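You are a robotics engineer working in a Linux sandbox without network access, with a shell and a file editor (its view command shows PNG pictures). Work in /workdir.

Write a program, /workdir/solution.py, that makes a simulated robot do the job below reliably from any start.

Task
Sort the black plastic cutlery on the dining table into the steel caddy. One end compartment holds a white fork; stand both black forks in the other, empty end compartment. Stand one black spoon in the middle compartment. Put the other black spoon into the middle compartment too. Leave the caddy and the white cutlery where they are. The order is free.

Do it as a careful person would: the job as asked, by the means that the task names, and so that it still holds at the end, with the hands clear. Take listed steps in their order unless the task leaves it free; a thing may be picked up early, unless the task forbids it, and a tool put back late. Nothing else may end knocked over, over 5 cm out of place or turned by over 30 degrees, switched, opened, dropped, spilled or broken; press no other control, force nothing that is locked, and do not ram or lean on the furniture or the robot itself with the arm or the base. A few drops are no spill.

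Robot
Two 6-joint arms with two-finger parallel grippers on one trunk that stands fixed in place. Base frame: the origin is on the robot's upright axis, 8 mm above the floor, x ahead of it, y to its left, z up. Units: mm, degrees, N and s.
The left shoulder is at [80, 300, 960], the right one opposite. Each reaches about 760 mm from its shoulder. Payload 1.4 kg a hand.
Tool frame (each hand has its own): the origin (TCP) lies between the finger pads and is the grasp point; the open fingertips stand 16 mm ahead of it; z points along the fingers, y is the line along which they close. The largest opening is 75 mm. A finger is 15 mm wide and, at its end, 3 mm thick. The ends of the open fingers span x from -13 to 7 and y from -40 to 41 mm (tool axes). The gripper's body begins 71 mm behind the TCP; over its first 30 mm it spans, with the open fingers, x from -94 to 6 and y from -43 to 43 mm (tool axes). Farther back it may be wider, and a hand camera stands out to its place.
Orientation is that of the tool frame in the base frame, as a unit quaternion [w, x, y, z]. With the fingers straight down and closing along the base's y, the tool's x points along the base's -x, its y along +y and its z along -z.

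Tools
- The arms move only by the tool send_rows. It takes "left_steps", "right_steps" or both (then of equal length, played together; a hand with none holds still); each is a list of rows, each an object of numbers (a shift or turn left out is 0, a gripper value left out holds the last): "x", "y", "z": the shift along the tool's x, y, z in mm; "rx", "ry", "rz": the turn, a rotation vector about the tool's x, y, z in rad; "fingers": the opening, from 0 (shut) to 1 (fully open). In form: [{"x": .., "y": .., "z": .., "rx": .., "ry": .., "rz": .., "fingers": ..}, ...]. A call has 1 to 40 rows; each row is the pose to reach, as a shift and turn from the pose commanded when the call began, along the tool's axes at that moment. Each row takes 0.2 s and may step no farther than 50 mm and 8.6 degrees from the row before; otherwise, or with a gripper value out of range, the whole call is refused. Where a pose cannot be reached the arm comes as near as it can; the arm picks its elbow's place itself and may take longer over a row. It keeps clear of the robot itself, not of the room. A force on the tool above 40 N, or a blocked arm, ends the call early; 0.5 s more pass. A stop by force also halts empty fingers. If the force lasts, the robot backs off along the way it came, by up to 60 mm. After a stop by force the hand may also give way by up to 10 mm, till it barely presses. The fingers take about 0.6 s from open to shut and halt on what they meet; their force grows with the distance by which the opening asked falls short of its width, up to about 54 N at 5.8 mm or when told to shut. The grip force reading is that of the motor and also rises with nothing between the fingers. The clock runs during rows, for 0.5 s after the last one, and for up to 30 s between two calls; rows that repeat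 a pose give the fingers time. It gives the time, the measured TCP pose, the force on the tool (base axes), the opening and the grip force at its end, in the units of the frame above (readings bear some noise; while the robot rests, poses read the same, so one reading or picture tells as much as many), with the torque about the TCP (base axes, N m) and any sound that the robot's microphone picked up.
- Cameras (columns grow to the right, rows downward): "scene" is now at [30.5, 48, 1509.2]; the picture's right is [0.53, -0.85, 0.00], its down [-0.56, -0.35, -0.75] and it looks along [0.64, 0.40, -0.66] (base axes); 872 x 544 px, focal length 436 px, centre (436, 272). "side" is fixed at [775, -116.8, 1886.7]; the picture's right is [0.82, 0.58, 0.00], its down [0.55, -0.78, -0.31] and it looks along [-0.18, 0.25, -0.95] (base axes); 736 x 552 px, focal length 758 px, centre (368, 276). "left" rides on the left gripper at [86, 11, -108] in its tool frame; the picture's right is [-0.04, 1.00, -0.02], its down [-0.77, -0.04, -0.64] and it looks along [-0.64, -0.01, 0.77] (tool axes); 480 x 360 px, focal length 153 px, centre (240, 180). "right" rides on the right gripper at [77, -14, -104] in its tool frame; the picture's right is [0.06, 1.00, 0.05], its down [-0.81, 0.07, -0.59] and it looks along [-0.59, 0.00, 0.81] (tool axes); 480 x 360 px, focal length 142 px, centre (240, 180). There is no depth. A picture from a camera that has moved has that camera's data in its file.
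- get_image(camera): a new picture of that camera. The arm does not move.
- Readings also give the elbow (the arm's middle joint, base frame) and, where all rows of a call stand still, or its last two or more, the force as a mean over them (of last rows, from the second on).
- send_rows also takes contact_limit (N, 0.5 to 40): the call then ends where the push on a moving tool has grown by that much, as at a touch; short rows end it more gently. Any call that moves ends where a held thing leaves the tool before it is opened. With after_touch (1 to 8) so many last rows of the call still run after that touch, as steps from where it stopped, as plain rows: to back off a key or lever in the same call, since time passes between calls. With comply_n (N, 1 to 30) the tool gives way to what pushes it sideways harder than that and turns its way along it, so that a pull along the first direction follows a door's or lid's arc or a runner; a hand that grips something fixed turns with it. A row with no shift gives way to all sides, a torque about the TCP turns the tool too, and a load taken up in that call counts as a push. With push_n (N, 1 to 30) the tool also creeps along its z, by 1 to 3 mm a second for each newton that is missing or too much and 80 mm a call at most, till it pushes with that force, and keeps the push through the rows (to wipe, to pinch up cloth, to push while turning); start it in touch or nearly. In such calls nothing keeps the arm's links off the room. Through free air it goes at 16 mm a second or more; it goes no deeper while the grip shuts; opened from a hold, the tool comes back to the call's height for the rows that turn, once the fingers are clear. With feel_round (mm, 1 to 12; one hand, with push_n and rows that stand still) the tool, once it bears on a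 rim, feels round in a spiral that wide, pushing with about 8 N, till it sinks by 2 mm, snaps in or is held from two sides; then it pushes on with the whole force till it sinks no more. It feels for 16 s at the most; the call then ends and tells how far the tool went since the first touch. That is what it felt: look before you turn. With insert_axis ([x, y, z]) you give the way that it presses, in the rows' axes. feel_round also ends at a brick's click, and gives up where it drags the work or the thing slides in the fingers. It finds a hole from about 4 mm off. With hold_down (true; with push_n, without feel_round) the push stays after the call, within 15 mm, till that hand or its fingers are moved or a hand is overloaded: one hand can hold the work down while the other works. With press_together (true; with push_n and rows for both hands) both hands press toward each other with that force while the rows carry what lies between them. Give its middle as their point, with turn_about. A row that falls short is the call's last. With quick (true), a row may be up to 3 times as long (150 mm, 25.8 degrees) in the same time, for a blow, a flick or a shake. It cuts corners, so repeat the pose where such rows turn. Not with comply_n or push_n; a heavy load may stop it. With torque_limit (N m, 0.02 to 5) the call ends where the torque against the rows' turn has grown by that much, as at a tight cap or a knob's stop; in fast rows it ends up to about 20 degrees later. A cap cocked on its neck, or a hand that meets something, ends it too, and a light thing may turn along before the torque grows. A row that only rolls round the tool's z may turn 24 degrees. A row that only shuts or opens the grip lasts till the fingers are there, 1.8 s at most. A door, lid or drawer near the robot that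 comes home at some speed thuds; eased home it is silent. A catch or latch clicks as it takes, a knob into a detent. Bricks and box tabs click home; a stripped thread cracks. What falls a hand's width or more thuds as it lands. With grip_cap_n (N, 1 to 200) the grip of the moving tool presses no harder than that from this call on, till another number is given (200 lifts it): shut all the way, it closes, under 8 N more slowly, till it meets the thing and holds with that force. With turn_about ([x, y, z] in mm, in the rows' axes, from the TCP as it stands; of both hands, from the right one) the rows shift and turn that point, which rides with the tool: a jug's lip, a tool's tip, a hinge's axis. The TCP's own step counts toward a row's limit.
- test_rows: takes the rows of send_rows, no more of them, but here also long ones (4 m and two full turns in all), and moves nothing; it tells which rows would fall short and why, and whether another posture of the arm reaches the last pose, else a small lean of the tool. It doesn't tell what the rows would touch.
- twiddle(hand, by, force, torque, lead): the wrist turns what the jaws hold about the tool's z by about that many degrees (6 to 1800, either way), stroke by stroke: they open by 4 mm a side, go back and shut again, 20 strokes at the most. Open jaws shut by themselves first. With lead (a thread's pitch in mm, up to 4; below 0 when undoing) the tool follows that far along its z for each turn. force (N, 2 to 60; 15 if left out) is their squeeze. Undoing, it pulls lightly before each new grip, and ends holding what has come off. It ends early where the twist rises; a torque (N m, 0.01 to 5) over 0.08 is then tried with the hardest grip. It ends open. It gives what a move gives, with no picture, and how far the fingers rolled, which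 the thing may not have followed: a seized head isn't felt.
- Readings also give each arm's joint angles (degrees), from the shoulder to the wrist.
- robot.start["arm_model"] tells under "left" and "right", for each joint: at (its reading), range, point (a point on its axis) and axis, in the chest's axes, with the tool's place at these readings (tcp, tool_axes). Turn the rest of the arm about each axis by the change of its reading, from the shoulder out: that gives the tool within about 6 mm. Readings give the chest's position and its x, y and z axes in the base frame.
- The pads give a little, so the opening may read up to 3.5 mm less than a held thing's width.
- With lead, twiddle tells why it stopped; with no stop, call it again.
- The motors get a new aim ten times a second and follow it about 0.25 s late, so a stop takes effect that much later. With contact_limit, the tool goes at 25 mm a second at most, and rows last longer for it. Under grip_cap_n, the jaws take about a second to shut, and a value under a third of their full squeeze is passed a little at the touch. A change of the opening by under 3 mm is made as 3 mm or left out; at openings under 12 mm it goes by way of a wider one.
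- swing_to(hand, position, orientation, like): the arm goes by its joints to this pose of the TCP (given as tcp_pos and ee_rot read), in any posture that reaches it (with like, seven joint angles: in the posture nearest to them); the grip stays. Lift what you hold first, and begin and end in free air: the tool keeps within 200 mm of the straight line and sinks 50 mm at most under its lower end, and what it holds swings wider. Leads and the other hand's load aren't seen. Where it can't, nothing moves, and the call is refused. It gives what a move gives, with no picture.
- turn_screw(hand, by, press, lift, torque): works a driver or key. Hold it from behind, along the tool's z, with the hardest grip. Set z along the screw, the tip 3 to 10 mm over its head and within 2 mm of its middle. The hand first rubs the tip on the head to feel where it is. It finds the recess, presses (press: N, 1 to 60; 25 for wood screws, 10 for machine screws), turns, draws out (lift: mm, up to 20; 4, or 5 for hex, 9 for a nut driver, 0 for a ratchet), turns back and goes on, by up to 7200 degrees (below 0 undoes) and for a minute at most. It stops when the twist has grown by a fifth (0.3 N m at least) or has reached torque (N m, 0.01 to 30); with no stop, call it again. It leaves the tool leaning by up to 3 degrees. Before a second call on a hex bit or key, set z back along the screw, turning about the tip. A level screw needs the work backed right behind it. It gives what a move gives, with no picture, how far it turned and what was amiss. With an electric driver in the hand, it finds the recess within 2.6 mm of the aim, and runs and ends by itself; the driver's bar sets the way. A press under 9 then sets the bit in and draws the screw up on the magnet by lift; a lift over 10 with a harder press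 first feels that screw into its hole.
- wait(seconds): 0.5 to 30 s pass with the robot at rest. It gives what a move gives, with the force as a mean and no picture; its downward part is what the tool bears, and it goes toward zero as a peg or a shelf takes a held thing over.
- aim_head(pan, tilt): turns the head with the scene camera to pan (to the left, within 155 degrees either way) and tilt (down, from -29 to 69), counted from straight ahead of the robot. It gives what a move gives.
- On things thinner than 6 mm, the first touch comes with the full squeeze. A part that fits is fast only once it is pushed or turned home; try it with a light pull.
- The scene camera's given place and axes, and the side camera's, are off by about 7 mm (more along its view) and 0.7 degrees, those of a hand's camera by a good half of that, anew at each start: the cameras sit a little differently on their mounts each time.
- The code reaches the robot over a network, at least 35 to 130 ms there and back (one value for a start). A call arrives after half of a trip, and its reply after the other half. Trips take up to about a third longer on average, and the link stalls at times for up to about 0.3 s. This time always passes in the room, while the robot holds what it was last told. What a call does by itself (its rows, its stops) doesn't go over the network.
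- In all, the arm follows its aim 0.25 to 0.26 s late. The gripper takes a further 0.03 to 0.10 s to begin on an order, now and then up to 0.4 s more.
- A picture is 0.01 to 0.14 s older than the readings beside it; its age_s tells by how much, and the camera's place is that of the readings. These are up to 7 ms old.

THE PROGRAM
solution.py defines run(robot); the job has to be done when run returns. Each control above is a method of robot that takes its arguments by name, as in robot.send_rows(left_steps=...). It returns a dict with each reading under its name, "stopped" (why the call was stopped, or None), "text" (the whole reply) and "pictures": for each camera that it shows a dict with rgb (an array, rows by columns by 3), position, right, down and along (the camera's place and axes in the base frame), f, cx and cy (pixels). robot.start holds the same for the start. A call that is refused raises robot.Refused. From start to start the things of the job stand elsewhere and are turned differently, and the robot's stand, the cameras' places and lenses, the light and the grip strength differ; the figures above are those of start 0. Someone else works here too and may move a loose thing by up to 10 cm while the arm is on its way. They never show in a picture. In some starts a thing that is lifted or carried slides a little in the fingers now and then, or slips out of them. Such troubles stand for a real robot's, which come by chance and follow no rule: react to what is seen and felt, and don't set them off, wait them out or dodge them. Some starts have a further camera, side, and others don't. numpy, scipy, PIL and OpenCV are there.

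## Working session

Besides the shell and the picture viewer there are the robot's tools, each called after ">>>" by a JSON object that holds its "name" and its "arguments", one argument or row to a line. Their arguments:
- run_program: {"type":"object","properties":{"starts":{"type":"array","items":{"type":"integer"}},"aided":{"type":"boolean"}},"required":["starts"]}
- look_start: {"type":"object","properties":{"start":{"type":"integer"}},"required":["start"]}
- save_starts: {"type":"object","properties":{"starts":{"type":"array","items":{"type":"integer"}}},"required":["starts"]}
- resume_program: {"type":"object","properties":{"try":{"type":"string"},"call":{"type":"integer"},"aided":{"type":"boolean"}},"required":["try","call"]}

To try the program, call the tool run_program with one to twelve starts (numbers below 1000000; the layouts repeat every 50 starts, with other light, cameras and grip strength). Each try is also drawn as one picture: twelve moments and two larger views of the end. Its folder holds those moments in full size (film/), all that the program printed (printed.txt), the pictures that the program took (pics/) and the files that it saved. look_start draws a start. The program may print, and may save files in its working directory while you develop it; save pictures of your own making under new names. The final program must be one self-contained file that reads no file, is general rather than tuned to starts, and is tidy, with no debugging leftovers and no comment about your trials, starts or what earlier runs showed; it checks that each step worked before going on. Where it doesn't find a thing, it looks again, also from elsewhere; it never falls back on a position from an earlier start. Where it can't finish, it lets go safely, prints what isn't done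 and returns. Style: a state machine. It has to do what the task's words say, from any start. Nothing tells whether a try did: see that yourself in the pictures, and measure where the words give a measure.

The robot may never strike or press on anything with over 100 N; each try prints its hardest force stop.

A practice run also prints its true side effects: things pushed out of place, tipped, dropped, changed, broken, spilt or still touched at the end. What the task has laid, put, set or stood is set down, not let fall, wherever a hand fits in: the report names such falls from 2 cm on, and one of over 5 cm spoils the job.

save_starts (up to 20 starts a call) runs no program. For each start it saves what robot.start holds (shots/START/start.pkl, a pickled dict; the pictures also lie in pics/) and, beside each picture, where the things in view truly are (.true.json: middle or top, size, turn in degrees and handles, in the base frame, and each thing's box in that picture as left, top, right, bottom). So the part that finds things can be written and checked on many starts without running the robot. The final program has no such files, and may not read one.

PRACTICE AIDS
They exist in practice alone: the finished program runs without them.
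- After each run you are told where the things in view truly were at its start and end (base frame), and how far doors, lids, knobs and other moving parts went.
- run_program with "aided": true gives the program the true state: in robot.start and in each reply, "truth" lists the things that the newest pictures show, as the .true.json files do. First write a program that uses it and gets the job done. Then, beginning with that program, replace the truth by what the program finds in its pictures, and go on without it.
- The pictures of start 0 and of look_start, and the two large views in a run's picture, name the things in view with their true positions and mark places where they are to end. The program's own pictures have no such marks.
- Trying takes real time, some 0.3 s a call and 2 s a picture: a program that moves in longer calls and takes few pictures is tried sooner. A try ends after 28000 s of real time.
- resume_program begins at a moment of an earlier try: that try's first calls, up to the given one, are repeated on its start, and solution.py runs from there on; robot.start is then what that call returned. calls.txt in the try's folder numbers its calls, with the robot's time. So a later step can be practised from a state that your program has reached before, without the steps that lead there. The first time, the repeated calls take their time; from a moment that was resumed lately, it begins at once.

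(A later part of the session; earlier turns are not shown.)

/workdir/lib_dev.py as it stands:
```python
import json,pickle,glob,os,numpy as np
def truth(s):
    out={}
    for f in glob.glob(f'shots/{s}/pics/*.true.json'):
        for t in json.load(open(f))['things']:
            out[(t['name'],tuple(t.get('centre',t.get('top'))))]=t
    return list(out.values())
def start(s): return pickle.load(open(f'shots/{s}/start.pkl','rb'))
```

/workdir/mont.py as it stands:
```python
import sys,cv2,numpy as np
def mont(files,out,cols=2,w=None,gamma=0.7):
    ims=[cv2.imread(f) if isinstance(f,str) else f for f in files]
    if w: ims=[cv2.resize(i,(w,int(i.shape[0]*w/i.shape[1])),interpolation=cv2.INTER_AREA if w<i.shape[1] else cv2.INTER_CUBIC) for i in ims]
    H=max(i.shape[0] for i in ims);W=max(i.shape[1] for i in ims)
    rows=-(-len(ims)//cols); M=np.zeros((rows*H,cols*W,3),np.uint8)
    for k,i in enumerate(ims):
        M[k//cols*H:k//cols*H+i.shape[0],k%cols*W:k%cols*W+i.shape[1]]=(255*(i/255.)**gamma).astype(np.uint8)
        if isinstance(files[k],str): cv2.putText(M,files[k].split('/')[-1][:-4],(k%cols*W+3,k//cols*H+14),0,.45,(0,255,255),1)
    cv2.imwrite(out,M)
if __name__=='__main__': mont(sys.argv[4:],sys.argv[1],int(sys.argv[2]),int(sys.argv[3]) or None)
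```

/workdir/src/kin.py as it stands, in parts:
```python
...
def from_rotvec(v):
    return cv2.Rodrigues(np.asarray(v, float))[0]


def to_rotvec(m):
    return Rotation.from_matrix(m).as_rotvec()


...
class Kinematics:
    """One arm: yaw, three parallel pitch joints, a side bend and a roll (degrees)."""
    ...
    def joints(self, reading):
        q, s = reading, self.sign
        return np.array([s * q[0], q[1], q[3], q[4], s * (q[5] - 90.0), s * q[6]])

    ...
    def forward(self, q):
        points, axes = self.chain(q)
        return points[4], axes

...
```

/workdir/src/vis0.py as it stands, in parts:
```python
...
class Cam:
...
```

```bash
cd /workdir; sed -i "s/^    print(s,h,int(sc).*/    res.append((s,h,sc,x,H,e['read'],Rt))/" tmp/err.py; echo "pickle.dump(res,open('tmp/res.pkl','wb'))" >> tmp/err.py; python3 tmp/err.py; cat > tmp/err2.py <<'E'
import sys,pickle; sys.path[:0]=['.','src']
from kin import *
from lib_dev import *
np.set_printoptions(precision=1,suppress=True,linewidth=200)
res=pickle.load(open('tmp/res.pkl','rb'))
for s in (7,4):
  for h in ('right','left'):
    d=start(s); k=Kinematics(d['arm_model'][h],np.array(d['chest position']))
    E=[r for r in res if r[0]==s and r[1]==h and r[2]>85]
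    for mode in (0,1):
      def f(p,raw=False):
        o=[]
        for _,_,sc,x,H,rd,Rt in E:
            q=k.joints(rd[h+'_joint angles']); p0,R0=k.forward(q); p1,R1=k.forward(q+p[:6])
            B=from_rotvec(np.radians(p[15:18])); p1=k.root+B@(p1-k.root)+p[12:15]; R1=B@R1
            m=np.r_[p1-p0+R1@p[6:9],np.degrees(to_rotvec(R1@R0.T))+R1@p[9:12]]
            C=np.linalg.inv(H)+np.diag([.7]*3+[.15]*3)**2
            o.append(m-x if raw else np.linalg.cholesky(np.linalg.inv(C)).T@(m-x))
        if raw: return np.array(o)
        return np.r_[np.ravel(o),p/np.r_[[2]*6,[3]*3,[.3]*3,[4 if mode else .01]*3,[.5 if mode else .001]*3]]
      p=optimize.least_squares(f,np.zeros(18),loss='soft_l1').x
      print(s,h,len(E),p[:6],p[6:12],p[12:],'rms',f(p,1).std(0))
E
python3 tmp/err2.py
```

```text
7 right 9 [-1.   1.2 -1.1  1.7 -0.8  1.3] [ 2.2 -1.3 -8.   0.2  0.2  0. ] [ 0.  0.  0. -0. -0. -0.] rms [1.8 2.  1.5 0.4 0.4 0.3]
7 right 9 [-0.6  0.6  0.8  1.4 -1.1  2. ] [ 1.  -2.5 -6.3  0.2  0.1  0.1] [ 6.   1.1  0.4 -0.1 -1.1 -0. ] rms [1.5 1.5 0.7 0.3 0.3 0.2]
7 left 9 [-0.6 -0.9  1.5 -2.  -0.5  1.5] [ 1.2 -4.4 -7.4  0.1 -0.1  0. ] [-0. -0. -0.  0. -0. -0.] rms [1.6 1.5 0.7 0.3 0.2 0.3]
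7 left 9 [-0.1 -0.4  0.1 -1.3 -0.4  1.8] [ 0.8 -4.4 -7.5  0.2 -0.   0. ] [-4.9 -2.5 -3.7  0.1 -0.1 -0. ] rms [1.3 1.6 0.5 0.2 0.2 0.3]
4 right 11 [-0.1 -1.   1.7 -1.4 -0.8  0. ] [-1.7 -1.2 -8.5 -0.  -0.1  0. ] [-0.  0. -0. -0. -0. -0.] rms [0.8 1.  1.2 0.2 0.2 0.1]
4 right 11 [-0.4 -0.2  0.8 -1.1 -1.1 -0.2] [-1.8 -1.3 -8.7 -0.1 -0.1  0. ] [-3.6  1.  -1.6 -0.2 -0.5 -0. ] rms [0.7 0.8 0.6 0.1 0.2 0.1]
4 left 15 [-0.5 -0.4  0.9 -1.2 -0.3  1.8] [-3.3  5.  -0.  -0.1 -0.4  0. ] [-0. -0.  0.  0. -0. -0.] rms [1.1 1.8 1.8 0.4 0.2 0.2]
4 left 15 [ 0.1  0.9  0.6 -1.5  0.4  1.8] [-4.3  6.1  0.9  0.1 -0.   0. ] [-5.  -0.9 -0.1  0.1 -1.4  0. ] rms [1.  1.4 0.8 0.3 0.2 0.2]
```

```bash
cd /workdir; cat > tmp/room.py <<'E'
import sys,pickle; sys.path[:0]=['.','src']
from vis0 import *
from mont import mont
from lib_dev import *
np.set_printoptions(precision=0,suppress=True,linewidth=200)
def hit(p,u,v,z):
    c=Cam(p); d=c.axes@[(u-c.c[0])/c.f,(v-c.c[1])/c.f,1]; return c.pos+d*(z-c.pos[2])/d[2]
S=lambda s:start(s)['pictures']['scene']
print('wall 13',hit(S(13),1110-872,422,-8),hit(S(13),1177-872,333,-8))
print('wall 0',hit(S(0),200,530,-8),hit(S(0),255,465,-8))
print('wall 1',hit(S(1),1038-872,478,-8),hit(S(1),1010-872,540,-8),hit(S(1),0,418,-8))
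for z in (893,880):
  print('platform',z,hit(S(14),667,828-544,z),hit(S(14),730,979-544,z),hit(S(14),133,915-544,z),hit(S(12),165,385,z),hit(S(13),1607-872,523,z))
# table frame from the white pile's first fork
for s in range(30):
    T=truth(s); v=[t for t in T if t['name']=='plastic fork' and t['tilt']>170]
    c=[t for t in T if 'left caddy' in t['name']][0]
    if abs(c['yaw'])>20: print(s,c['top'],c['yaw'],[(t['centre'],t['yaw']) for t in v][:1])
mont([start(s)['pictures'][c]['rgb'][:,:,::-1] for s,c in ((24,'scene'),(22,'scene'),(1,'side'),(24,'side'))],'tmp/a.png',2,700)
E
python3 tmp/room.py
```

```text
wall 13 [704. 536.  -8.] [1003.  228.   -8.]
wall 0 [ 58. 941.  -8.] [291. 958.  -8.]
wall 1 [-338.  924.   -8.] [-487.  833.   -8.] [-594. 1597.   -8.]
platform 893 [ 154. -398.  893.] [ -66. -401.  893.] [155. 405. 893.] [-73. 408. 893.] [ -84. -419.  893.]
platform 880 [ 158. -407.  880.] [ -67. -410.  880.] [158. 414. 880.] [-75. 416. 880.] [ -86. -427.  880.]
1 [491.0, 632.0, 810.0] 70.0 []
3 [675.0, -446.0, 829.0] -52.0 [([505.0, -694.0, 823.0], 52.0)]
13 [634.0, -491.0, 794.0] -34.0 [([474.0, -673.0, 789.0], 47.0)]
16 [569.0, -552.0, 806.0] -51.0 [([384.0, -753.0, 800.0], 44.0)]
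24 [507.0, 604.0, 817.0] 56.0 [([735.0, 443.0, 811.0], 141.0)]
26 [721.0, -190.0, 807.0] -22.0 [([758.0, -464.0, 801.0], 91.0)]
28 [515.0, -64.0, 732.0] -24.0 [([525.0, -310.0, 726.0], 89.0)]
```

View /workdir/tmp/a.png

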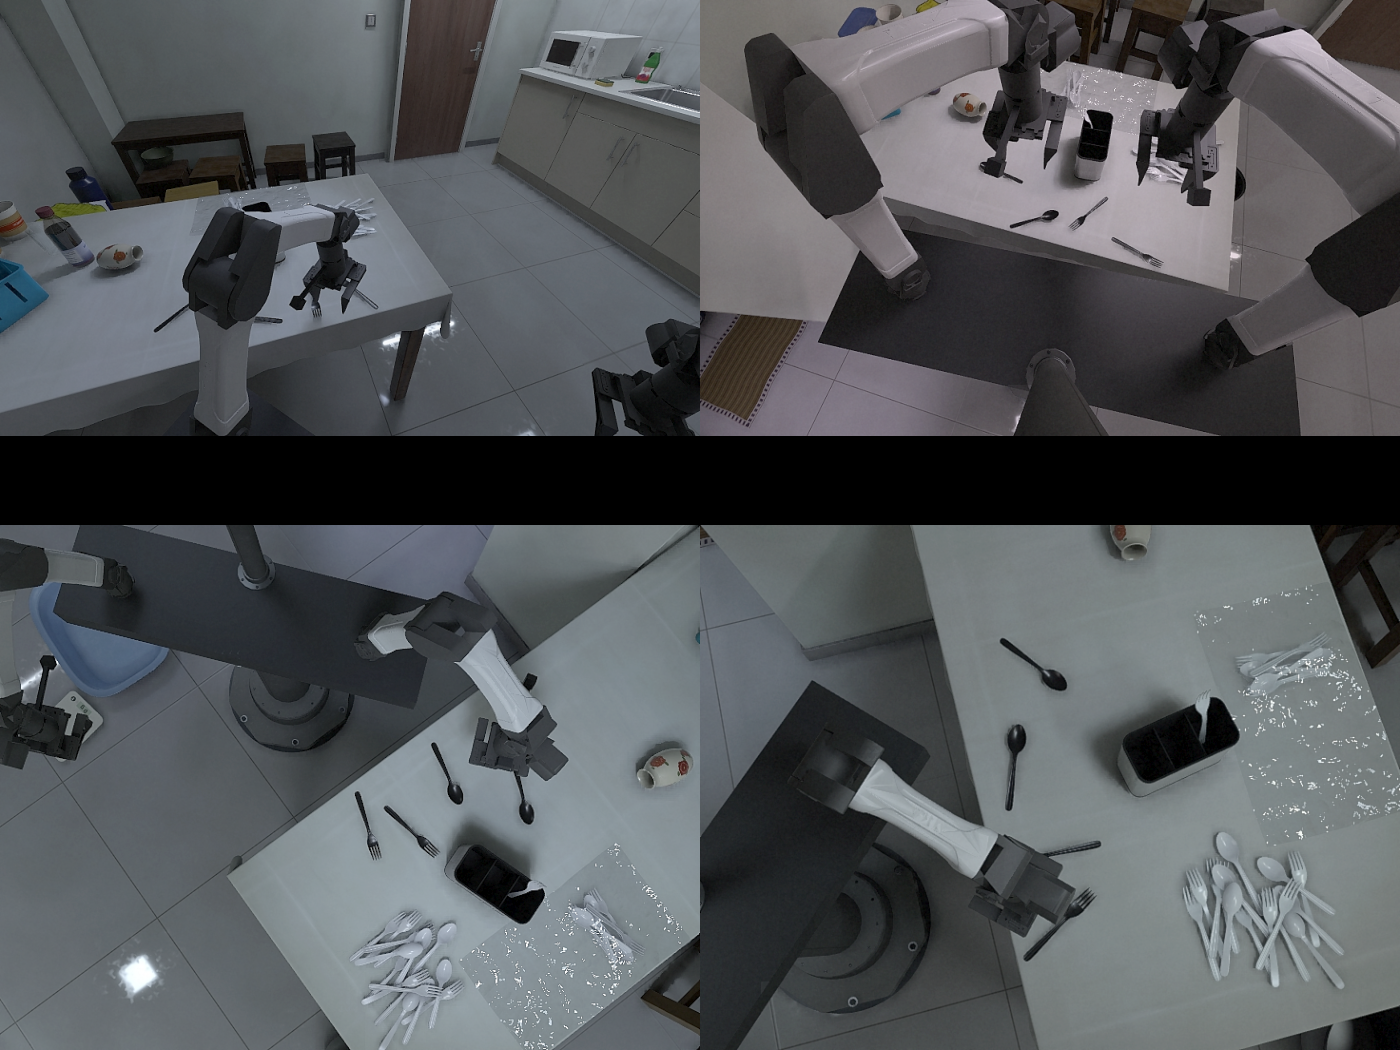

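```bash
cd /workdir; mkdir -p parts; cat > parts/10_geometry.py <<'E'
"""Sort the black forks and spoons into the steel caddy, handles down.

The head camera finds the caddy and the cutlery. Their outlines are then fitted in every
picture, which refines one estimate of the table, the things and the errors of the arms and
cameras. Each piece is pinched by the sides of its head, turned upright and lowered to the floor
of its compartment. A piece that cannot be taken that way is first laid down in a better place.
The states are the methods of Sorter. Units are mm, degrees and N; poses are 4 x 4 matrices.
"""
import itertools
from dataclasses import dataclass

import cv2
import numpy as np
from scipy import ndimage
from scipy.spatial import ConvexHull
from scipy.spatial.transform import Rotation


# ---------------------------------------------------------------- geometry

def shift(x=0.0, y=0.0, z=0.0):
    offset = np.stack(np.broadcast_arrays(x, y, z), -1)
    pose = np.tile(np.eye(4), offset.shape[:-1] + (1, 1))
    pose[..., :3, 3] = offset
    return pose


def spin(axis, degrees):
    angle = np.radians(degrees)
    i, j = {"x": (1, 2), "y": (2, 0), "z": (0, 1)}[axis]
    pose = np.tile(np.eye(4), np.shape(angle) + (1, 1))
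    pose[..., i, i] = pose[..., j, j] = np.cos(angle)
    pose[..., j, i] = np.sin(angle)
    pose[..., i, j] = -np.sin(angle)
    return pose


def from_six(six):
    """Pose from a shift and a rotation vector in degrees."""
    pose = shift(*six[:3])
    pose[:3, :3] = cv2.Rodrigues(np.radians(np.asarray(six[3:], float)))[0]
    return pose


def to_six(pose):
    return np.r_[pose[:3, 3], Rotation.from_matrix(pose[:3, :3]).as_rotvec(degrees=True)]


def between(start, goal):
    """The goal pose in the frame of the start pose."""
    return np.linalg.inv(start) @ goal


def apply(pose, points):
    return np.asarray(points) @ np.swapaxes(pose[..., :3, :3], -1, -2) + pose[..., None, :3, 3]


def norm(v):
    return np.linalg.norm(v, axis=-1)


def unit(v):
    return v / np.maximum(norm(v), 1e-9)[..., None]


def wrap(degrees):
    return (degrees + 180.0) % 360.0 - 180.0


def combinations(*values):
    """One array per argument, which together list all combinations."""
    return np.array(list(itertools.product(*values)), float).T


def resample(corners, step):
    """Evenly spaced rows along a polyline; the first three columns set the distance."""
    corners = np.asarray(corners, float)
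    run = np.r_[0, np.cumsum(norm(np.diff(corners[:, :3], axis=0)))]
    at = np.linspace(0, run[-1], int(np.ceil(run[-1] / step)) + 1)
    return np.stack([np.interp(at, run, column) for column in corners.T], -1)


def box_distance(points, low, high):
    outside = np.maximum(np.asarray(low) - points, points - np.asarray(high))
    return norm(np.maximum(outside, 0)) + np.minimum(outside.max(-1), 0)


def segment_distance(points, a, b):
    share = np.clip((points - a) @ (b - a) / ((b - a) @ (b - a)), 0, 1)
    return norm(points - a - share[..., None] * (b - a))


def prism_distance(sideways, above):
    """Distance to an upright prism, from the distances to its outline and to its top."""
    return box_distance(np.stack([sideways, above], -1), -np.inf, 0.0)


class Kinematics:
    """One arm: yaw, three parallel pitch joints, a side bend and a roll."""
    OFFSET, UPPER, FORE, FORE_SKEW, WRIST = 20.0, 264.0, 252.2, -13.77, 74.0
    TOOL = np.array([44.0, 0.0, 166.3])
    JOINT_STIFFNESS = 80000.0  # N mm / rad, at the shoulder and the elbow

    def __init__(self, model, chest):
        self.sign = np.sign(model["axis"][0][2])
        self.root = np.array([*model["point"][0][:2], model["point"][1][2]]) + chest
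        ends = np.array([self.joints(side) for side in np.array(model["range"]).T])
        self.low, self.high = ends.min(0), ends.max(0)
        self.low[2] = 12.0 - self.FORE_SKEW  # keep the elbow bent

    def joints(self, reading):
        q, s = reading, self.sign
        return np.array([s * q[0], q[1], q[3], q[4], s * (q[5] - 90.0), s * q[6]])

    def chain(self, joints):
        """Frames at the shoulder, the elbow, the two wrist joints and the tool."""
        q = np.moveaxis(np.asarray(joints, float), -1, 0)
        shoulder = shift(*self.root) @ spin("z", q[0]) @ shift(x=self.OFFSET)
        elbow = shoulder @ spin("y", q[1]) @ shift(z=self.UPPER)
        wrist = elbow @ spin("y", q[2] + self.FORE_SKEW) @ shift(z=self.FORE)
        hand = wrist @ spin("y", q[3] - self.FORE_SKEW) @ shift(z=self.WRIST)
        return shoulder, elbow, wrist, hand, hand @ spin("x", q[4]) @ spin("z", q[5]) @ shift(*self.TOOL)

    def forward(self, joints):
        return self.chain(joints)[-1]

    def inverse(self, pose):
        """Joint angles for tool poses, regardless of the limits; NaN where out of reach."""
        hand = pose[..., :3, 3] - pose[..., :3, :3] @ self.TOOL - self.root
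        yaw = np.arctan2(hand[..., 1], hand[..., 0])
        local = spin("z", -np.degrees(yaw)) @ pose
        bend = np.arcsin(np.clip(-local[..., 1, 2], -1, 1))
        pitch = np.arctan2(local[..., 0, 2], local[..., 2, 2]) % (2 * np.pi)
        roll = np.arctan2(local[..., 1, 0], local[..., 1, 1])
        out = norm(hand[..., :2]) - self.OFFSET - self.WRIST * np.sin(pitch)
        up = hand[..., 2] - self.WRIST * np.cos(pitch)
        cosine = (out ** 2 + up ** 2 - self.UPPER ** 2 - self.FORE ** 2) / (2 * self.UPPER * self.FORE)
        fold = np.arccos(np.where(np.abs(cosine) <= 1, cosine, np.nan))
        shoulder = np.arctan2(out, up) - np.arctan2(self.FORE * np.sin(fold), self.UPPER + self.FORE * cosine)
        elbow = fold - np.radians(self.FORE_SKEW)
        return np.degrees(np.stack([yaw, shoulder, elbow, pitch - shoulder - elbow, bend, roll], -1))

    def slack(self, pose):
        """Degrees left to the nearest joint limit; negative where the pose cannot be reached."""
        q = self.inverse(pose)
        return np.nan_to_num(np.minimum(q - self.low, self.high - q).min(-1), nan=-180.0)

    def give(self, joints):
        """How far the tool yields to an upward push, in mm per N."""
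        shoulder, elbow, _, _, tool = self.chain(joints)
        return sum(norm(tool[:2, 3] - joint[:2, 3]) ** 2 for joint in (shoulder, elbow)) / self.JOINT_STIFFNESS


E
cat > parts/20_shapes.py <<'E'
# ---------------------------------------------------------------- shapes, at scale 1

@dataclass
class Outline:
    """Points on the border of a dark thing, with directions along it and out of it."""
    points: np.ndarray
    along: np.ndarray
    out: np.ndarray

    @classmethod
    def of_ring(cls, points):
        along = unit(np.roll(points, -1, 0) - np.roll(points, 1, 0))
        return cls(points, along, np.cross(along, [0, 0, 1]))

    def __getitem__(self, keep):
        return Outline(self.points[keep], self.along[keep], self.out[keep])

    def __add__(self, other):
        return Outline(*(np.vstack(pair) for pair in zip(vars(self).values(), vars(other).values())))


class Cutlery:
    """A kind of piece as it lies: x runs from the handle to the head, z up from the table."""

    def __init__(self, name, head, solid_to, x, half_width, height):
        self.name, self.head, self.solid_to = name, head, solid_to
        self.profile = np.array([x, half_width, height], float)
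        self.end = x[-1]
        side = self.side(np.r_[x[:2], np.arange(x[2], self.end, 4.0)])
        ring = Outline.of_ring(np.vstack([side * [1, -1, 1], side[::-1]]))
        self.outline = ring[ring.points[:, 0] < solid_to + 18]
        self.spine = self.side(np.linspace(-self.end + 4, self.end - 6, 14))

    def side(self, x):
        """Rows of x, half width and height."""
        return np.stack([np.interp(x, self.profile[0], row) for row in self.profile], -1)

    def silhouette(self, x, y):
        """How much of the table the piece covers at these points; tines cover about half."""
        inside = (np.abs(y) < self.side(x)[..., 1]) & (np.abs(x) < self.end)
        return inside * np.where(x > self.solid_to, np.interp(x, [self.solid_to, self.end + 1], [0.65, 0.3]), 1.0)


FORK = Cutlery("fork", head=50.0, solid_to=47.0,
               x=[-80.5, -78.5, -74, -68, -46, -22, -2, 12, 18, 21.5, 25.5, 29.5, 33.5, 38, 46, 62, 80.5],
               half_width=[2.5, 5, 6.1, 6.5, 6, 5, 4.1, 4.1, 4.5, 5.4, 7.7, 9.5, 10.7, 11.7, 12.1, 11.3, 9.7],
               height=[1.3, 1.3, 1.5, 2, 4.3, 7.7, 10.2, 10.2, 9, 7.8, 6.2, 4.4, 2.8, 1.8, 1.8, 5.5, 11])
SPOON = Cutlery("spoon", head=47.0, solid_to=76.7,
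                x=[-76.7, -75, -71, -64, -51, -31, -11, 5, 17, 21, 25, 29, 33, 41, 49, 57, 65, 73, 76.7],
                half_width=[2.5, 4.4, 5.9, 6.4, 6.3, 5.4, 4.4, 3.7, 3.9, 4.5, 6.2, 9.8, 13, 15.9, 16.9, 15.8,
                            13.1, 7.9, 2],
                height=[1.3, 1.3, 1.5, 2, 3.5, 6.8, 9.6, 10.6, 10.3, 10.3, 10.3, 10.5, 11, 11.5, 11.5, 11.5,
                        11.5, 11.5, 11.5])


class Caddy:
    """Its frame lies on the table under its middle, with x toward the white fork's end."""
    HALF, CORNER, HEIGHT, BAND = np.array([90.0, 44.0]), 22.0, 122.0, 4.0
    FLOOR, WALL, CELL, HALF_CELL = 9.5, 5.0, 57.5, 26.5
    MIDDLE = {SPOON: 0.0, FORK: -CELL}

    @classmethod
    def sideways(cls, points):
        """Distance from the outer wall, seen from above."""
        core = cls.HALF - cls.CORNER
        return box_distance(points[..., :2], -core, core) - cls.CORNER

    @classmethod
    def room(cls, points, middle):
        """How far points lie inside the compartment around this x."""
        return np.minimum(-cls.sideways(points) - cls.WALL, cls.HALF_CELL - np.abs(points[..., 0] - middle))

    @classmethod
    def ring(cls, z):
        angle = np.radians(np.arange(1, 362, 4))
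        way = np.c_[np.cos(angle), np.sin(angle)]
        flat = np.sign(way) * (cls.HALF - cls.CORNER) + cls.CORNER * way
        return resample(np.c_[flat, np.full(len(flat), z)], 8.0)[:-1]

    @classmethod
    def outline(cls, eye):
        """The borders of the black rim and foot, as seen from a point in the caddy's frame."""
        top, band, foot = (Outline.of_ring(cls.ring(z)) for z in (cls.HEIGHT, cls.HEIGHT - cls.BAND, 0.0))
        facing = np.sum(foot.out * unit(eye - foot.points), -1)
        return top[facing <= 0] + band[facing > 0] + foot[facing > 0.1]


class Gripper:
    """The hand in its tool frame."""
    OPENING = 75.0
    PAD = shift(-2.0, 0.0, 8.0)
    FINGER = resample([(7, -70, 28), (7, -45, 26), (7, -20, 15), (7, 0, 7), (7, 16, 3), (-5, 16, 3), (-20, -2, 7),
                       (-40, -28, 18), (-60, -40, 24), (-94, -54, 28), (-94, -70, 28), (7, -70, 28)], 11.0)
    BODY = np.vstack([resample([(6, -43, z), (6, 43, z), (-94, 43, z), (-94, -43, z), (6, -43, z)], 31.0)
                      for z in (-71, -101)])

    @classmethod
    def tips(cls, opening):
        return np.array([(x, y, 16.0) for x in (7, -5) for y in (-opening / 2 - 3, opening / 2 + 3)])

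    @classmethod
    def parts(cls, opening):
        """Convex parts, each as rows of x, y, z and radius."""
        x, z, thickness = cls.FINGER.T
        fingers = [np.c_[x, side * (opening / 2 + share * thickness), z, 0 * x] for side in (1, -1)
                   for share in (0, 1)]
        return [np.vstack(fingers[:2]), np.vstack(fingers[2:]), np.c_[cls.BODY, np.full(len(cls.BODY), 3.0)],
                resample([(-44, 0, -110, 32), (-44, 0, -166, 40)], 30.0)]

    @classmethod
    def outline(cls, opening):
        """The fingers' ends as the hand's own camera sees them."""
        edges = []
        for side in (1, -1):
            mirror, offset = np.array([1, side, 1]), np.array([0, opening / 2, 0])
            for ends, out in ((((7, 3.0, 14), (7, 13.0, -16)), (0, 1, 0)),
                              (((-7, 0, 13), (-34, 0, -20)), (0, -1, 0)),
                              (((7, 0.7, 16), (7, 2.3, 16)), (0, 0, 1))):
                points = (np.linspace(*ends, 8 if out[1] else 3) + offset) * mirror
                edges.append(Outline(points, unit(np.gradient(points, axis=0)), 0 * points + out * mirror))
        return sum(edges[1:], edges[0])


E
cat > parts/30_vision.py <<'E'
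# ---------------------------------------------------------------- pictures

class View:
    """One picture; `given` is the camera's pose as it was read, `pose` the best estimate."""

    def __init__(self, name, picture):
        self.name, self.rgb, self.f = name, picture["rgb"].astype(np.float32), picture["f"]
        self.centre = np.array([picture["cx"], picture["cy"]]) - 0.5
        self.gray = cv2.GaussianBlur(self.rgb.mean(2), (0, 0), 0.7)
        u, _, vt = np.linalg.svd(np.c_[picture["right"], picture["down"], picture["along"]])
        self.given = shift(*picture["position"])
        self.given[:3, :3] = u @ vt
        self.pose = self.given

    def depth(self, points):
        return (points - self.pose[:3, 3]) @ self.pose[:3, 2]

    def project(self, points, pose=None):
        pose = self.pose if pose is None else pose
        local = (points - pose[:3, 3]) @ pose[:3, :3]
        return self.centre + self.f * local[..., :2] / np.maximum(local[..., 2:], 5.0)

    def on_plane(self, pixels, z):
        rays = np.c_[(pixels - self.centre) / self.f, np.ones(len(pixels))] @ self.pose[:3, :3].T
        return self.pose[:3, 3] + rays * (z - self.pose[2, 3]) / np.minimum(rays[:, 2:], -0.05)

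    def sample(self, pixels, image=None, outside=np.nan):
        pixels = pixels.astype(np.float32)
        return cv2.remap(self.gray if image is None else image, pixels[..., 0], pixels[..., 1], cv2.INTER_LINEAR,
                         borderMode=cv2.BORDER_CONSTANT, borderValue=(outside,) * 3)

    def mask(self, parts, margin=3):
        """1 where the convex parts (rows of x, y, z and radius) appear, else 0."""
        mask = np.zeros(self.gray.shape, np.float32)
        angle = np.radians(np.arange(0, 360, 45))
        for part in parts:
            part = part[self.depth(part[:, :3]) > 20]
            if len(part):
                radius = margin + self.f * part[:, 3] / self.depth(part[:, :3])
                rims = self.project(part[:, :3])[:, None] + radius[:, None, None] * np.c_[np.cos(angle), np.sin(angle)]
                cv2.fillConvexPoly(mask, cv2.convexHull(np.round(rims).astype(np.int32).reshape(-1, 2)), 1.0)
        return mask

    def contrast(self, pixels, normals):
        """How much lighter it is just outside these border points than just inside."""
        inner, outer = (self.sample(pixels + step * normals) for step in (-1.3, 2.2))
        return np.nan_to_num((outer - inner) / (np.maximum(outer, inner) + 8.0))

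    def edges(self, pixels, normals, reach):
        """Offset and strength of the nearby dark-to-light edge along each normal."""
        steps = np.arange(-reach - 1, reach + 1.1, 0.5)
        profile = self.sample(pixels[:, None] + steps[:, None] * normals[:, None])
        rise = np.nan_to_num(profile[:, 3:] - profile[:, :-3])
        steps = (steps[3:] + steps[:-3]) / 2
        best = np.argmax(rise * np.exp(-0.5 * (steps / reach) ** 2), 1).clip(1, len(steps) - 2)
        before, peak, after = (rise[np.arange(len(best)), best + k] for k in (-1, 0, 1))
        fine = np.clip(0.5 * (before - after) / np.minimum(before - 2 * peak + after, -1e-6), -1, 1)
        return steps[best] + 0.5 * fine, peak / (np.nan_to_num(profile).max(1) + 8.0)


class TopView:
    """A picture redrawn as the table seen from above."""
    STEP, SIZE = 2.0, 560

    def __init__(self, view, middle, z, hidden):
        self.corner = np.asarray(middle[:2]) - self.STEP * self.SIZE / 2
        x, y = np.meshgrid(*(self.corner[k] + self.STEP * np.arange(self.SIZE) for k in (0, 1)))
        self.points = np.stack([x, y, np.full_like(x, z)], -1)
        pixels = view.project(self.points)
        steep = unit(view.pose[:3, 3] - self.points)[..., 2] > 0.4
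        self.seen = (view.sample(pixels, hidden, 1.0) < 0.5) & steep & (view.depth(self.points) > 20)
        self.rgb = view.sample(pixels, view.rgb, 0.0)
        gray = self.rgb.mean(2)
        self.ground = cv2.medianBlur(np.round(gray).astype(np.uint8), 45).astype(np.float32)
        self.dark = np.where(self.seen, (self.ground - gray) / (self.ground + 5.0), 0).astype(np.float32)

    def cells(self, points):
        return (points[..., :2] - self.corner) / self.STEP

    def lookup(self, image, points):
        cells = self.cells(points)
        return ndimage.map_coordinates(image, [cells[..., 1], cells[..., 0]], order=1, mode="nearest")


def find_caddy(view, table, hidden):
    """The black-topped box in the picture as (x, y, yaw, scale), or None."""
    best, best_score = None, 0.3
    for level in np.percentile(view.gray, 90) * np.array([0.1, 0.14, 0.2, 0.27, 0.35, 0.45]):
        black = ((view.gray < level) & (hidden == 0)).astype(np.uint8)
        black = cv2.morphologyEx(black, cv2.MORPH_OPEN, cv2.getStructuringElement(cv2.MORPH_ELLIPSE, (7, 7)))
        black = cv2.morphologyEx(black, cv2.MORPH_CLOSE, np.ones((5, 5), np.uint8))
        for blob in cv2.findContours(black, cv2.RETR_LIST, cv2.CHAIN_APPROX_SIMPLE)[0]:
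            scale = 1.0
            for _ in range(3):
                flat = view.on_plane(blob[:, 0], table + scale * (Caddy.HEIGHT - 2))[:, :2].astype(np.float32)
                middle, sides, yaw = cv2.minAreaRect(flat)
                scale = np.clip(sum(sides) / (2 * Caddy.HALF.sum()), 0.7, 1.4)
            if not (0.7 < scale < 1.4 and 1.5 * min(sides) < max(sides) < 2.8 * min(sides)):
                continue
            yaw += 90.0 * (sides[0] < sides[1])
            pose = shift(*middle, table) @ spin("z", yaw)
            rim = Outline.of_ring(Caddy.ring(Caddy.HEIGHT - 2))
            inner, outer = (view.sample(view.project(apply(pose, scale * (rim.points + step * rim.out)))[None])
                            for step in (-10, 9))
            fill = cv2.contourArea(flat) / (sides[0] * sides[1])
            score = fill * np.nan_to_num((outer - inner) / (outer + 15.0)).mean()
            if score > best_score:
                best, best_score = (*middle, yaw, scale), score
    return best


def find_bars(top, scale):
    """Poses of thin dark bars on the light table, the clearest first."""
    around = norm(top.points[..., :2] - top.points[top.SIZE // 2, top.SIZE // 2, :2]) < 250
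    if not np.any(around & top.seen):
        return []
    cloth = np.percentile(top.ground[around & top.seen], 75)
    dark = np.clip(top.dark, 0, 0.5) * (top.ground > 0.4 * cloth)
    grid = np.stack(np.meshgrid(*[np.arange(-40, 41) * top.STEP / scale] * 2), -1)
    yaws = np.arange(0, 180, 5.0)
    scores = []
    for yaw in yaws:
        x, y = np.abs(np.moveaxis(grid @ spin("z", yaw)[:2, :2], -1, 0))
        bar, beside = (x < 70) & (y < 5), (x < 70) & (y > 11) & (y < 18)
        scores.append(cv2.filter2D(dark, -1, (bar / bar.sum() - beside / beside.sum()).astype(np.float32)))
    scores = np.array(scores)
    peaks = np.argwhere((scores > 0.12) & (scores == ndimage.maximum_filter(scores, (5, 15, 15), mode="wrap")))
    peaks = sorted(peaks, key=lambda peak: -scores[tuple(peak)])[:30]
    return [shift(*top.points[row, column, :2]) @ spin("z", yaws[k]) for k, row, column in peaks]


def find_pieces(top, scale):
    """The black pieces that lie on the table, each as (kind, (x, y, yaw))."""
    x, y = np.meshgrid(np.arange(-136, 137, 2.0), np.arange(-32, 33, 1.0))
    window = np.stack([x, y, 0 * x], -1) * scale
    inner = (slice(10, -10), slice(22, -22))
    patterns = {kind: cv2.GaussianBlur(kind.silhouette(x, y).astype(np.float32), (0, 0), 0.8, sigmaY=1.6)[inner]
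                for kind in (FORK, SPOON)}
    matches = []
    for bar in find_bars(top, scale):
        trials = []
        for pose in bar @ spin("z", np.add.outer([0, 180], np.arange(-6, 7, 2)).ravel()):
            crop = np.maximum(top.lookup(top.dark, apply(pose, window)), 0)
            for kind, pattern in patterns.items():
                likeness = cv2.matchTemplate(crop, pattern, cv2.TM_CCOEFF_NORMED)
                _, score, _, (column, row) = cv2.minMaxLoc(likeness)
                trials.append((score, kind, pose @ shift(2 * (column - 22) * scale, (row - 10) * scale)))
        matches.append(max(trials, key=lambda trial: trial[0]))
    pieces, spines = [], []
    for score, kind, pose in sorted(matches, key=lambda match: -match[0]):
        spine = apply(pose, kind.spine * [scale, 0, 0])
        repeated = any(np.mean(segment_distance(spine, other[0], other[-1]) < 9) > 0.4 for other in spines)
        if score > 0.55 and not repeated:
            spines.append(spine)
            pieces.append((kind, (*pose[:2, 3], np.degrees(np.arctan2(pose[1, 0], pose[0, 0]))), score))
    return pieces


E
cat > tmp/t_det.py <<'E'
import sys,time; sys.path[:0]=['.']
from lib_dev import *
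exec(''.join(open(f).read() for f in sorted(glob.glob('parts/[123]0*.py'))))
np.set_printoptions(precision=1,suppress=True,linewidth=200)
for s in range(30):
    d=start(s); T=truth(s); l=[t for t in T if 'left caddy' in t['name']][0]; sc=l['size'][1]/78; z=l['top'][2]-9.5*sc
    v=View('scene',d['pictures']['scene']); t0=time.time()
    c=find_caddy(v,z,0*v.gray); t1=time.time()
    ct=np.array(l['top'][:2])+57.5*sc*spin('z',l['yaw'])[:2,0]
    top=TopView(v,ct,z+6,0*v.gray); P=find_pieces(top,sc); o=[]
    for kind,p,score in P:
        t=min((t for t in T if 'plastic' in t['name']),key=lambda t:np.hypot(t['centre'][0]-p[0],t['centre'][1]-p[1])); e=np.hypot(t['centre'][0]-p[0],t['centre'][1]-p[1])
        o.append(f"{kind.name[0]}{score:.2f}"+('' if e<30 and kind.name in t['name'] and abs(wrap(t['yaw']-p[2]))<10 else f'!BAD({e:.0f})'))
    print(s,None if c is None else np.r_[c[:2]-ct,wrap(2*(c[2]-l['yaw']))/2,100*(c[3]/sc-1)],*o,f'{t1-t0:.1f} {time.time()-t1:.1f}')
E
python3 tmp/t_det.py
```

```text
0 [ 9.6 -3.9  0.4  3. ] s0.93 f0.92 f0.87 f0.68!BAD(252) s0.61!BAD(286) f0.61!BAD(73) f0.59!BAD(121) s0.59!BAD(317) s0.58!BAD(252) s0.57!BAD(318) 0.0 1.7
1 [-4.4 -6.9 -1.3 -3.4] f0.92 f0.90 s0.90 f0.69!BAD(221) f0.66!BAD(269) f0.64!BAD(575) f0.64!BAD(42) s0.62!BAD(390) s0.62!BAD(217) f0.60!BAD(110) s0.57!BAD(185) s0.56!BAD(357) 0.0 1.4
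2 [ 9.9 -0.7 -2.9 -2. ] f0.86 s0.82 f0.80 f0.68!BAD(57) f0.68!BAD(233) f0.64!BAD(402) f0.61 f0.60!BAD(13) f0.60!BAD(392) f0.60!BAD(194) s0.59!BAD(107) f0.57!BAD(369) s0.55!BAD(474) 0.0 1.6
3 [ 1.5 -2.2 -0.2  0.1] f0.91 f0.91 s0.90 s0.86 f0.71!BAD(44) s0.67!BAD(318) s0.65!BAD(28) f0.64!BAD(203) s0.62!BAD(287) s0.60!BAD(278) s0.59!BAD(300) s0.59!BAD(384) s0.59!BAD(58) s0.58!BAD(362) s0.58!BAD(340) s0.56!BAD(278) f0.56!BAD(36) 0.0 1.4
4 [ 2.1 -7.2 -1.1 -1.7] s0.93 s0.89 f0.87 f0.86 f0.69!BAD(134) s0.68!BAD(97) f0.68!BAD(479) s0.64!BAD(198) s0.60!BAD(43) f0.60!BAD(6) s0.58!BAD(432) s0.57!BAD(210) s0.56!BAD(33) s0.55!BAD(233) 0.0 1.5
5 [11.8  8.6  0.1  0.5] f0.95 s0.91 f0.87 f0.81!BAD(9) f0.81!BAD(382) f0.73!BAD(300) f0.72!BAD(253) s0.67!BAD(548) f0.66!BAD(191) s0.66!BAD(656) s0.65!BAD(209) s0.62!BAD(311) f0.61!BAD(340) s0.59!BAD(284) f0.58!BAD(332) s0.57!BAD(675) s0.57!BAD(173) 0.0 1.4
6 [-1.9 -4.2 -0.5 -5.4] f0.93 s0.90 s0.88 f0.85 f0.77!BAD(140) f0.71!BAD(365) s0.61!BAD(185) s0.61!BAD(213) s0.61!BAD(23) s0.59!BAD(241) f0.58!BAD(44) s0.56!BAD(396) s0.56!BAD(285) s0.56!BAD(187) 0.0 1.5
7 [-9.  -8.5 -0.3 -0.3] s0.91 s0.88 f0.86 f0.80 f0.72!BAD(394) s0.67!BAD(250) s0.66!BAD(200) f0.66!BAD(174) s0.62!BAD(127) f0.61!BAD(58) s0.61!BAD(199) s0.60!BAD(296) s0.59!BAD(88) 0.0 1.4
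8 [ 8.7  2.  -1.4  0.3] f0.95 f0.94 s0.93 s0.92 f0.76!BAD(449) f0.73!BAD(225) f0.70!BAD(398) s0.64!BAD(39) s0.62!BAD(281) s0.61!BAD(287) f0.59!BAD(604) s0.59!BAD(512) s0.59!BAD(391) s0.59!BAD(352) f0.59!BAD(235) s0.59!BAD(437) s0.57!BAD(301) s0.57!BAD(198) 0.0 1.5
9 [-0.5  2.3 -0.8 -4.6] f0.92 f0.91 s0.89 s0.89 f0.71!BAD(370) s0.67!BAD(378) f0.66!BAD(396) f0.64!BAD(135) s0.62!BAD(71) s0.61!BAD(228) s0.61!BAD(207) s0.61!BAD(20) s0.60!BAD(196) s0.59!BAD(184) s0.58!BAD(394) f0.57!BAD(270) f0.56!BAD(53) 0.0 1.4
10 [ 5.7 -9.9 -0.6 -4.6] f0.95 s0.90 f0.89 s0.89 s0.77!BAD(379) f0.72!BAD(163) f0.72!BAD(427) f0.65!BAD(176) s0.65!BAD(185) s0.61!BAD(96) f0.60!BAD(33) f0.59!BAD(538) s0.58!BAD(181) s0.56!BAD(213) s0.56!BAD(419) 0.0 1.5
11 [-1.8 11.4 -0.7 -1.7] f0.94 s0.92 s0.92 f0.91 f0.77!BAD(149) s0.71!BAD(157) f0.71!BAD(339) f0.69!BAD(470) s0.65!BAD(301) s0.63!BAD(163) f0.62!BAD(57) s0.59!BAD(16) f0.58!BAD(420) s0.58!BAD(302) s0.56!BAD(47) 0.0 1.4
12 [ 4.6  0.5  0.2 -3.8] s0.94 f0.91 s0.89 f0.73!BAD(503) f0.68 s0.65!BAD(132) f0.65!BAD(526) s0.64!BAD(178) s0.64!BAD(130) s0.63!BAD(218) f0.60!BAD(174) s0.58!BAD(358) 0.0 1.5
13 None s0.80 s0.79 f0.76!BAD(158) f0.75!BAD(565) s0.67!BAD(384) s0.65!BAD(31) f0.64!BAD(125) s0.64!BAD(262) s0.62!BAD(224) f0.61!BAD(163) f0.59!BAD(133) s0.59!BAD(228) s0.58!BAD(199) f0.57!BAD(66) s0.56!BAD(176) 0.0 1.4
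14 [ 5.   5.6  0.1 -4. ] s0.95 f0.89 s0.87 f0.83 s0.71!BAD(187) s0.65!BAD(136) s0.60!BAD(147) s0.60!BAD(183) s0.59!BAD(233) s0.58!BAD(97) s0.58!BAD(358) s0.57!BAD(381) s0.57!BAD(286) s0.57!BAD(390) f0.57!BAD(76) f0.56 0.0 1.5
15 [ 0.1  3.9  0.3 -3.1] s0.90 f0.90 f0.82 s0.81 f0.80!BAD(183) s0.77!BAD(386) s0.75!BAD(234) f0.70!BAD(635) s0.66!BAD(148) f0.65!BAD(51) f0.60!BAD(35) s0.60!BAD(365) s0.58!BAD(431) s0.58!BAD(368) f0.57!BAD(52) f0.56!BAD(191) f0.56!BAD(386) f0.56!BAD(266) s0.55!BAD(410) 0.0 1.4
16 [  8.6 -11.6   0.1   1.2] f0.92 s0.90 s0.89 f0.86 f0.68!BAD(32) f0.67!BAD(239) s0.66!BAD(87) s0.62!BAD(322) s0.62!BAD(303) s0.60!BAD(411) s0.59!BAD(306) s0.56!BAD(96) f0.56!BAD(345) 0.0 1.5
17 [-7.8 -3.1  0.1 -4.5] f0.90 f0.83 s0.80 f0.77!BAD(143) s0.64!BAD(96) s0.63!BAD(46) s0.59!BAD(98) s0.57!BAD(80) f0.57!BAD(61) s0.56!BAD(86) s0.55!BAD(256) 0.0 1.4
18 [14.9  9.1 -0.8  3.7] f0.91 f0.78 f0.71!BAD(302) f0.69!BAD(175) f0.66!BAD(223) s0.63 s0.62!BAD(81) s0.62!BAD(181) s0.59!BAD(509) s0.58!BAD(241) s0.57!BAD(323) s0.55!BAD(234) 0.0 1.4
19 [-5.4 -1.7 -0.4 -0.5] f0.91 s0.91 f0.85 f0.83!BAD(6) f0.72!BAD(556) f0.71!BAD(210) s0.68!BAD(468) s0.65!BAD(103) f0.63!BAD(178) s0.61!BAD(325) s0.60!BAD(72) s0.57!BAD(109) s0.57!BAD(155) s0.56!BAD(50) 0.0 1.5
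20 [-0.  -8.7  0.7  1.2] f0.94 s0.91 f0.91 s0.84 f0.70!BAD(315) f0.68!BAD(53) s0.63!BAD(407) s0.62!BAD(19) s0.60!BAD(350) s0.59!BAD(45) s0.55!BAD(103) 0.1 1.5
21 [19.3 -0.8 -0.5 -3.7] f0.92 s0.89 f0.87 s0.83 f0.66!BAD(168) s0.65!BAD(75) f0.62!BAD(378) s0.60!BAD(446) s0.59!BAD(349) s0.55!BAD(20) 0.0 1.4
22 [ 8.2  3.   0.1 -5.7] s0.94 f0.93 f0.86 f0.80!BAD(697) f0.76!BAD(563) s0.70 f0.69!BAD(416) s0.65!BAD(127) s0.61!BAD(350) s0.61!BAD(398) s0.60!BAD(46) s0.57!BAD(101) s0.56!BAD(157) s0.56!BAD(35) 0.0 1.5
23 [ 3.  -1.3 -1.9 -0.8] s0.94 f0.92 s0.89 f0.86 f0.73!BAD(379) f0.71!BAD(190) s0.62!BAD(66) s0.62!BAD(523) s0.61!BAD(271) s0.60!BAD(140) f0.60!BAD(323) f0.59 f0.59!BAD(271) f0.59!BAD(47) f0.58!BAD(91) s0.58!BAD(362) s0.58!BAD(156) 0.0 1.4
24 None f0.75!BAD(559) f0.65!BAD(20) s0.62!BAD(375) s0.61!BAD(80) s0.61!BAD(96) s0.61!BAD(105) s0.59!BAD(468) s0.59!BAD(52) s0.58!BAD(346) s0.56!BAD(387) s0.56 0.0 1.5
25 None f0.80 f0.72 f0.66!BAD(636) s0.65!BAD(482) s0.61!BAD(98) s0.61!BAD(85) s0.60 s0.58!BAD(89) s0.58!BAD(105) s0.55!BAD(109) 0.0 1.4
26 [-23.4  10.8   0.7  -2.4] s0.91 s0.86 f0.71!BAD(377) s0.70!BAD(51) f0.69!BAD(49) s0.69!BAD(23) s0.66!BAD(45) f0.66!BAD(313) s0.64!BAD(117) s0.62!BAD(337) f0.61!BAD(260) s0.58!BAD(278) s0.57!BAD(228) s0.55!BAD(445) 0.0 1.5
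27 [-0.6 13.7  0.5 -3.3] f0.92 f0.90 s0.88 s0.64!BAD(49) s0.63!BAD(197) s0.60!BAD(90) s0.60!BAD(194) s0.59!BAD(140) s0.58!BAD(154) s0.56!BAD(134) s0.56!BAD(145) 0.0 1.5
28 [12.7 -1.2 -0.2 -0.3] s0.93 f0.91 s0.90 f0.88 s0.62!BAD(304) f0.62!BAD(190) s0.59!BAD(85) s0.57!BAD(276) s0.57!BAD(113) s0.56!BAD(58) 0.0 1.5
29 [ 9.8  3.9 -0.6 -0.5] f0.87 f0.82 s0.79!BAD(349) s0.75 f0.70!BAD(197) f0.68!BAD(253) f0.68!BAD(261) s0.67!BAD(121) s0.67!BAD(337) f0.64!BAD(214) s0.64!BAD(76) s0.62!BAD(244) s0.61!BAD(414) f0.61!BAD(215) f0.57!BAD(329) f0.57!BAD(350) f0.56!BAD(36) 0.0 1.4
```

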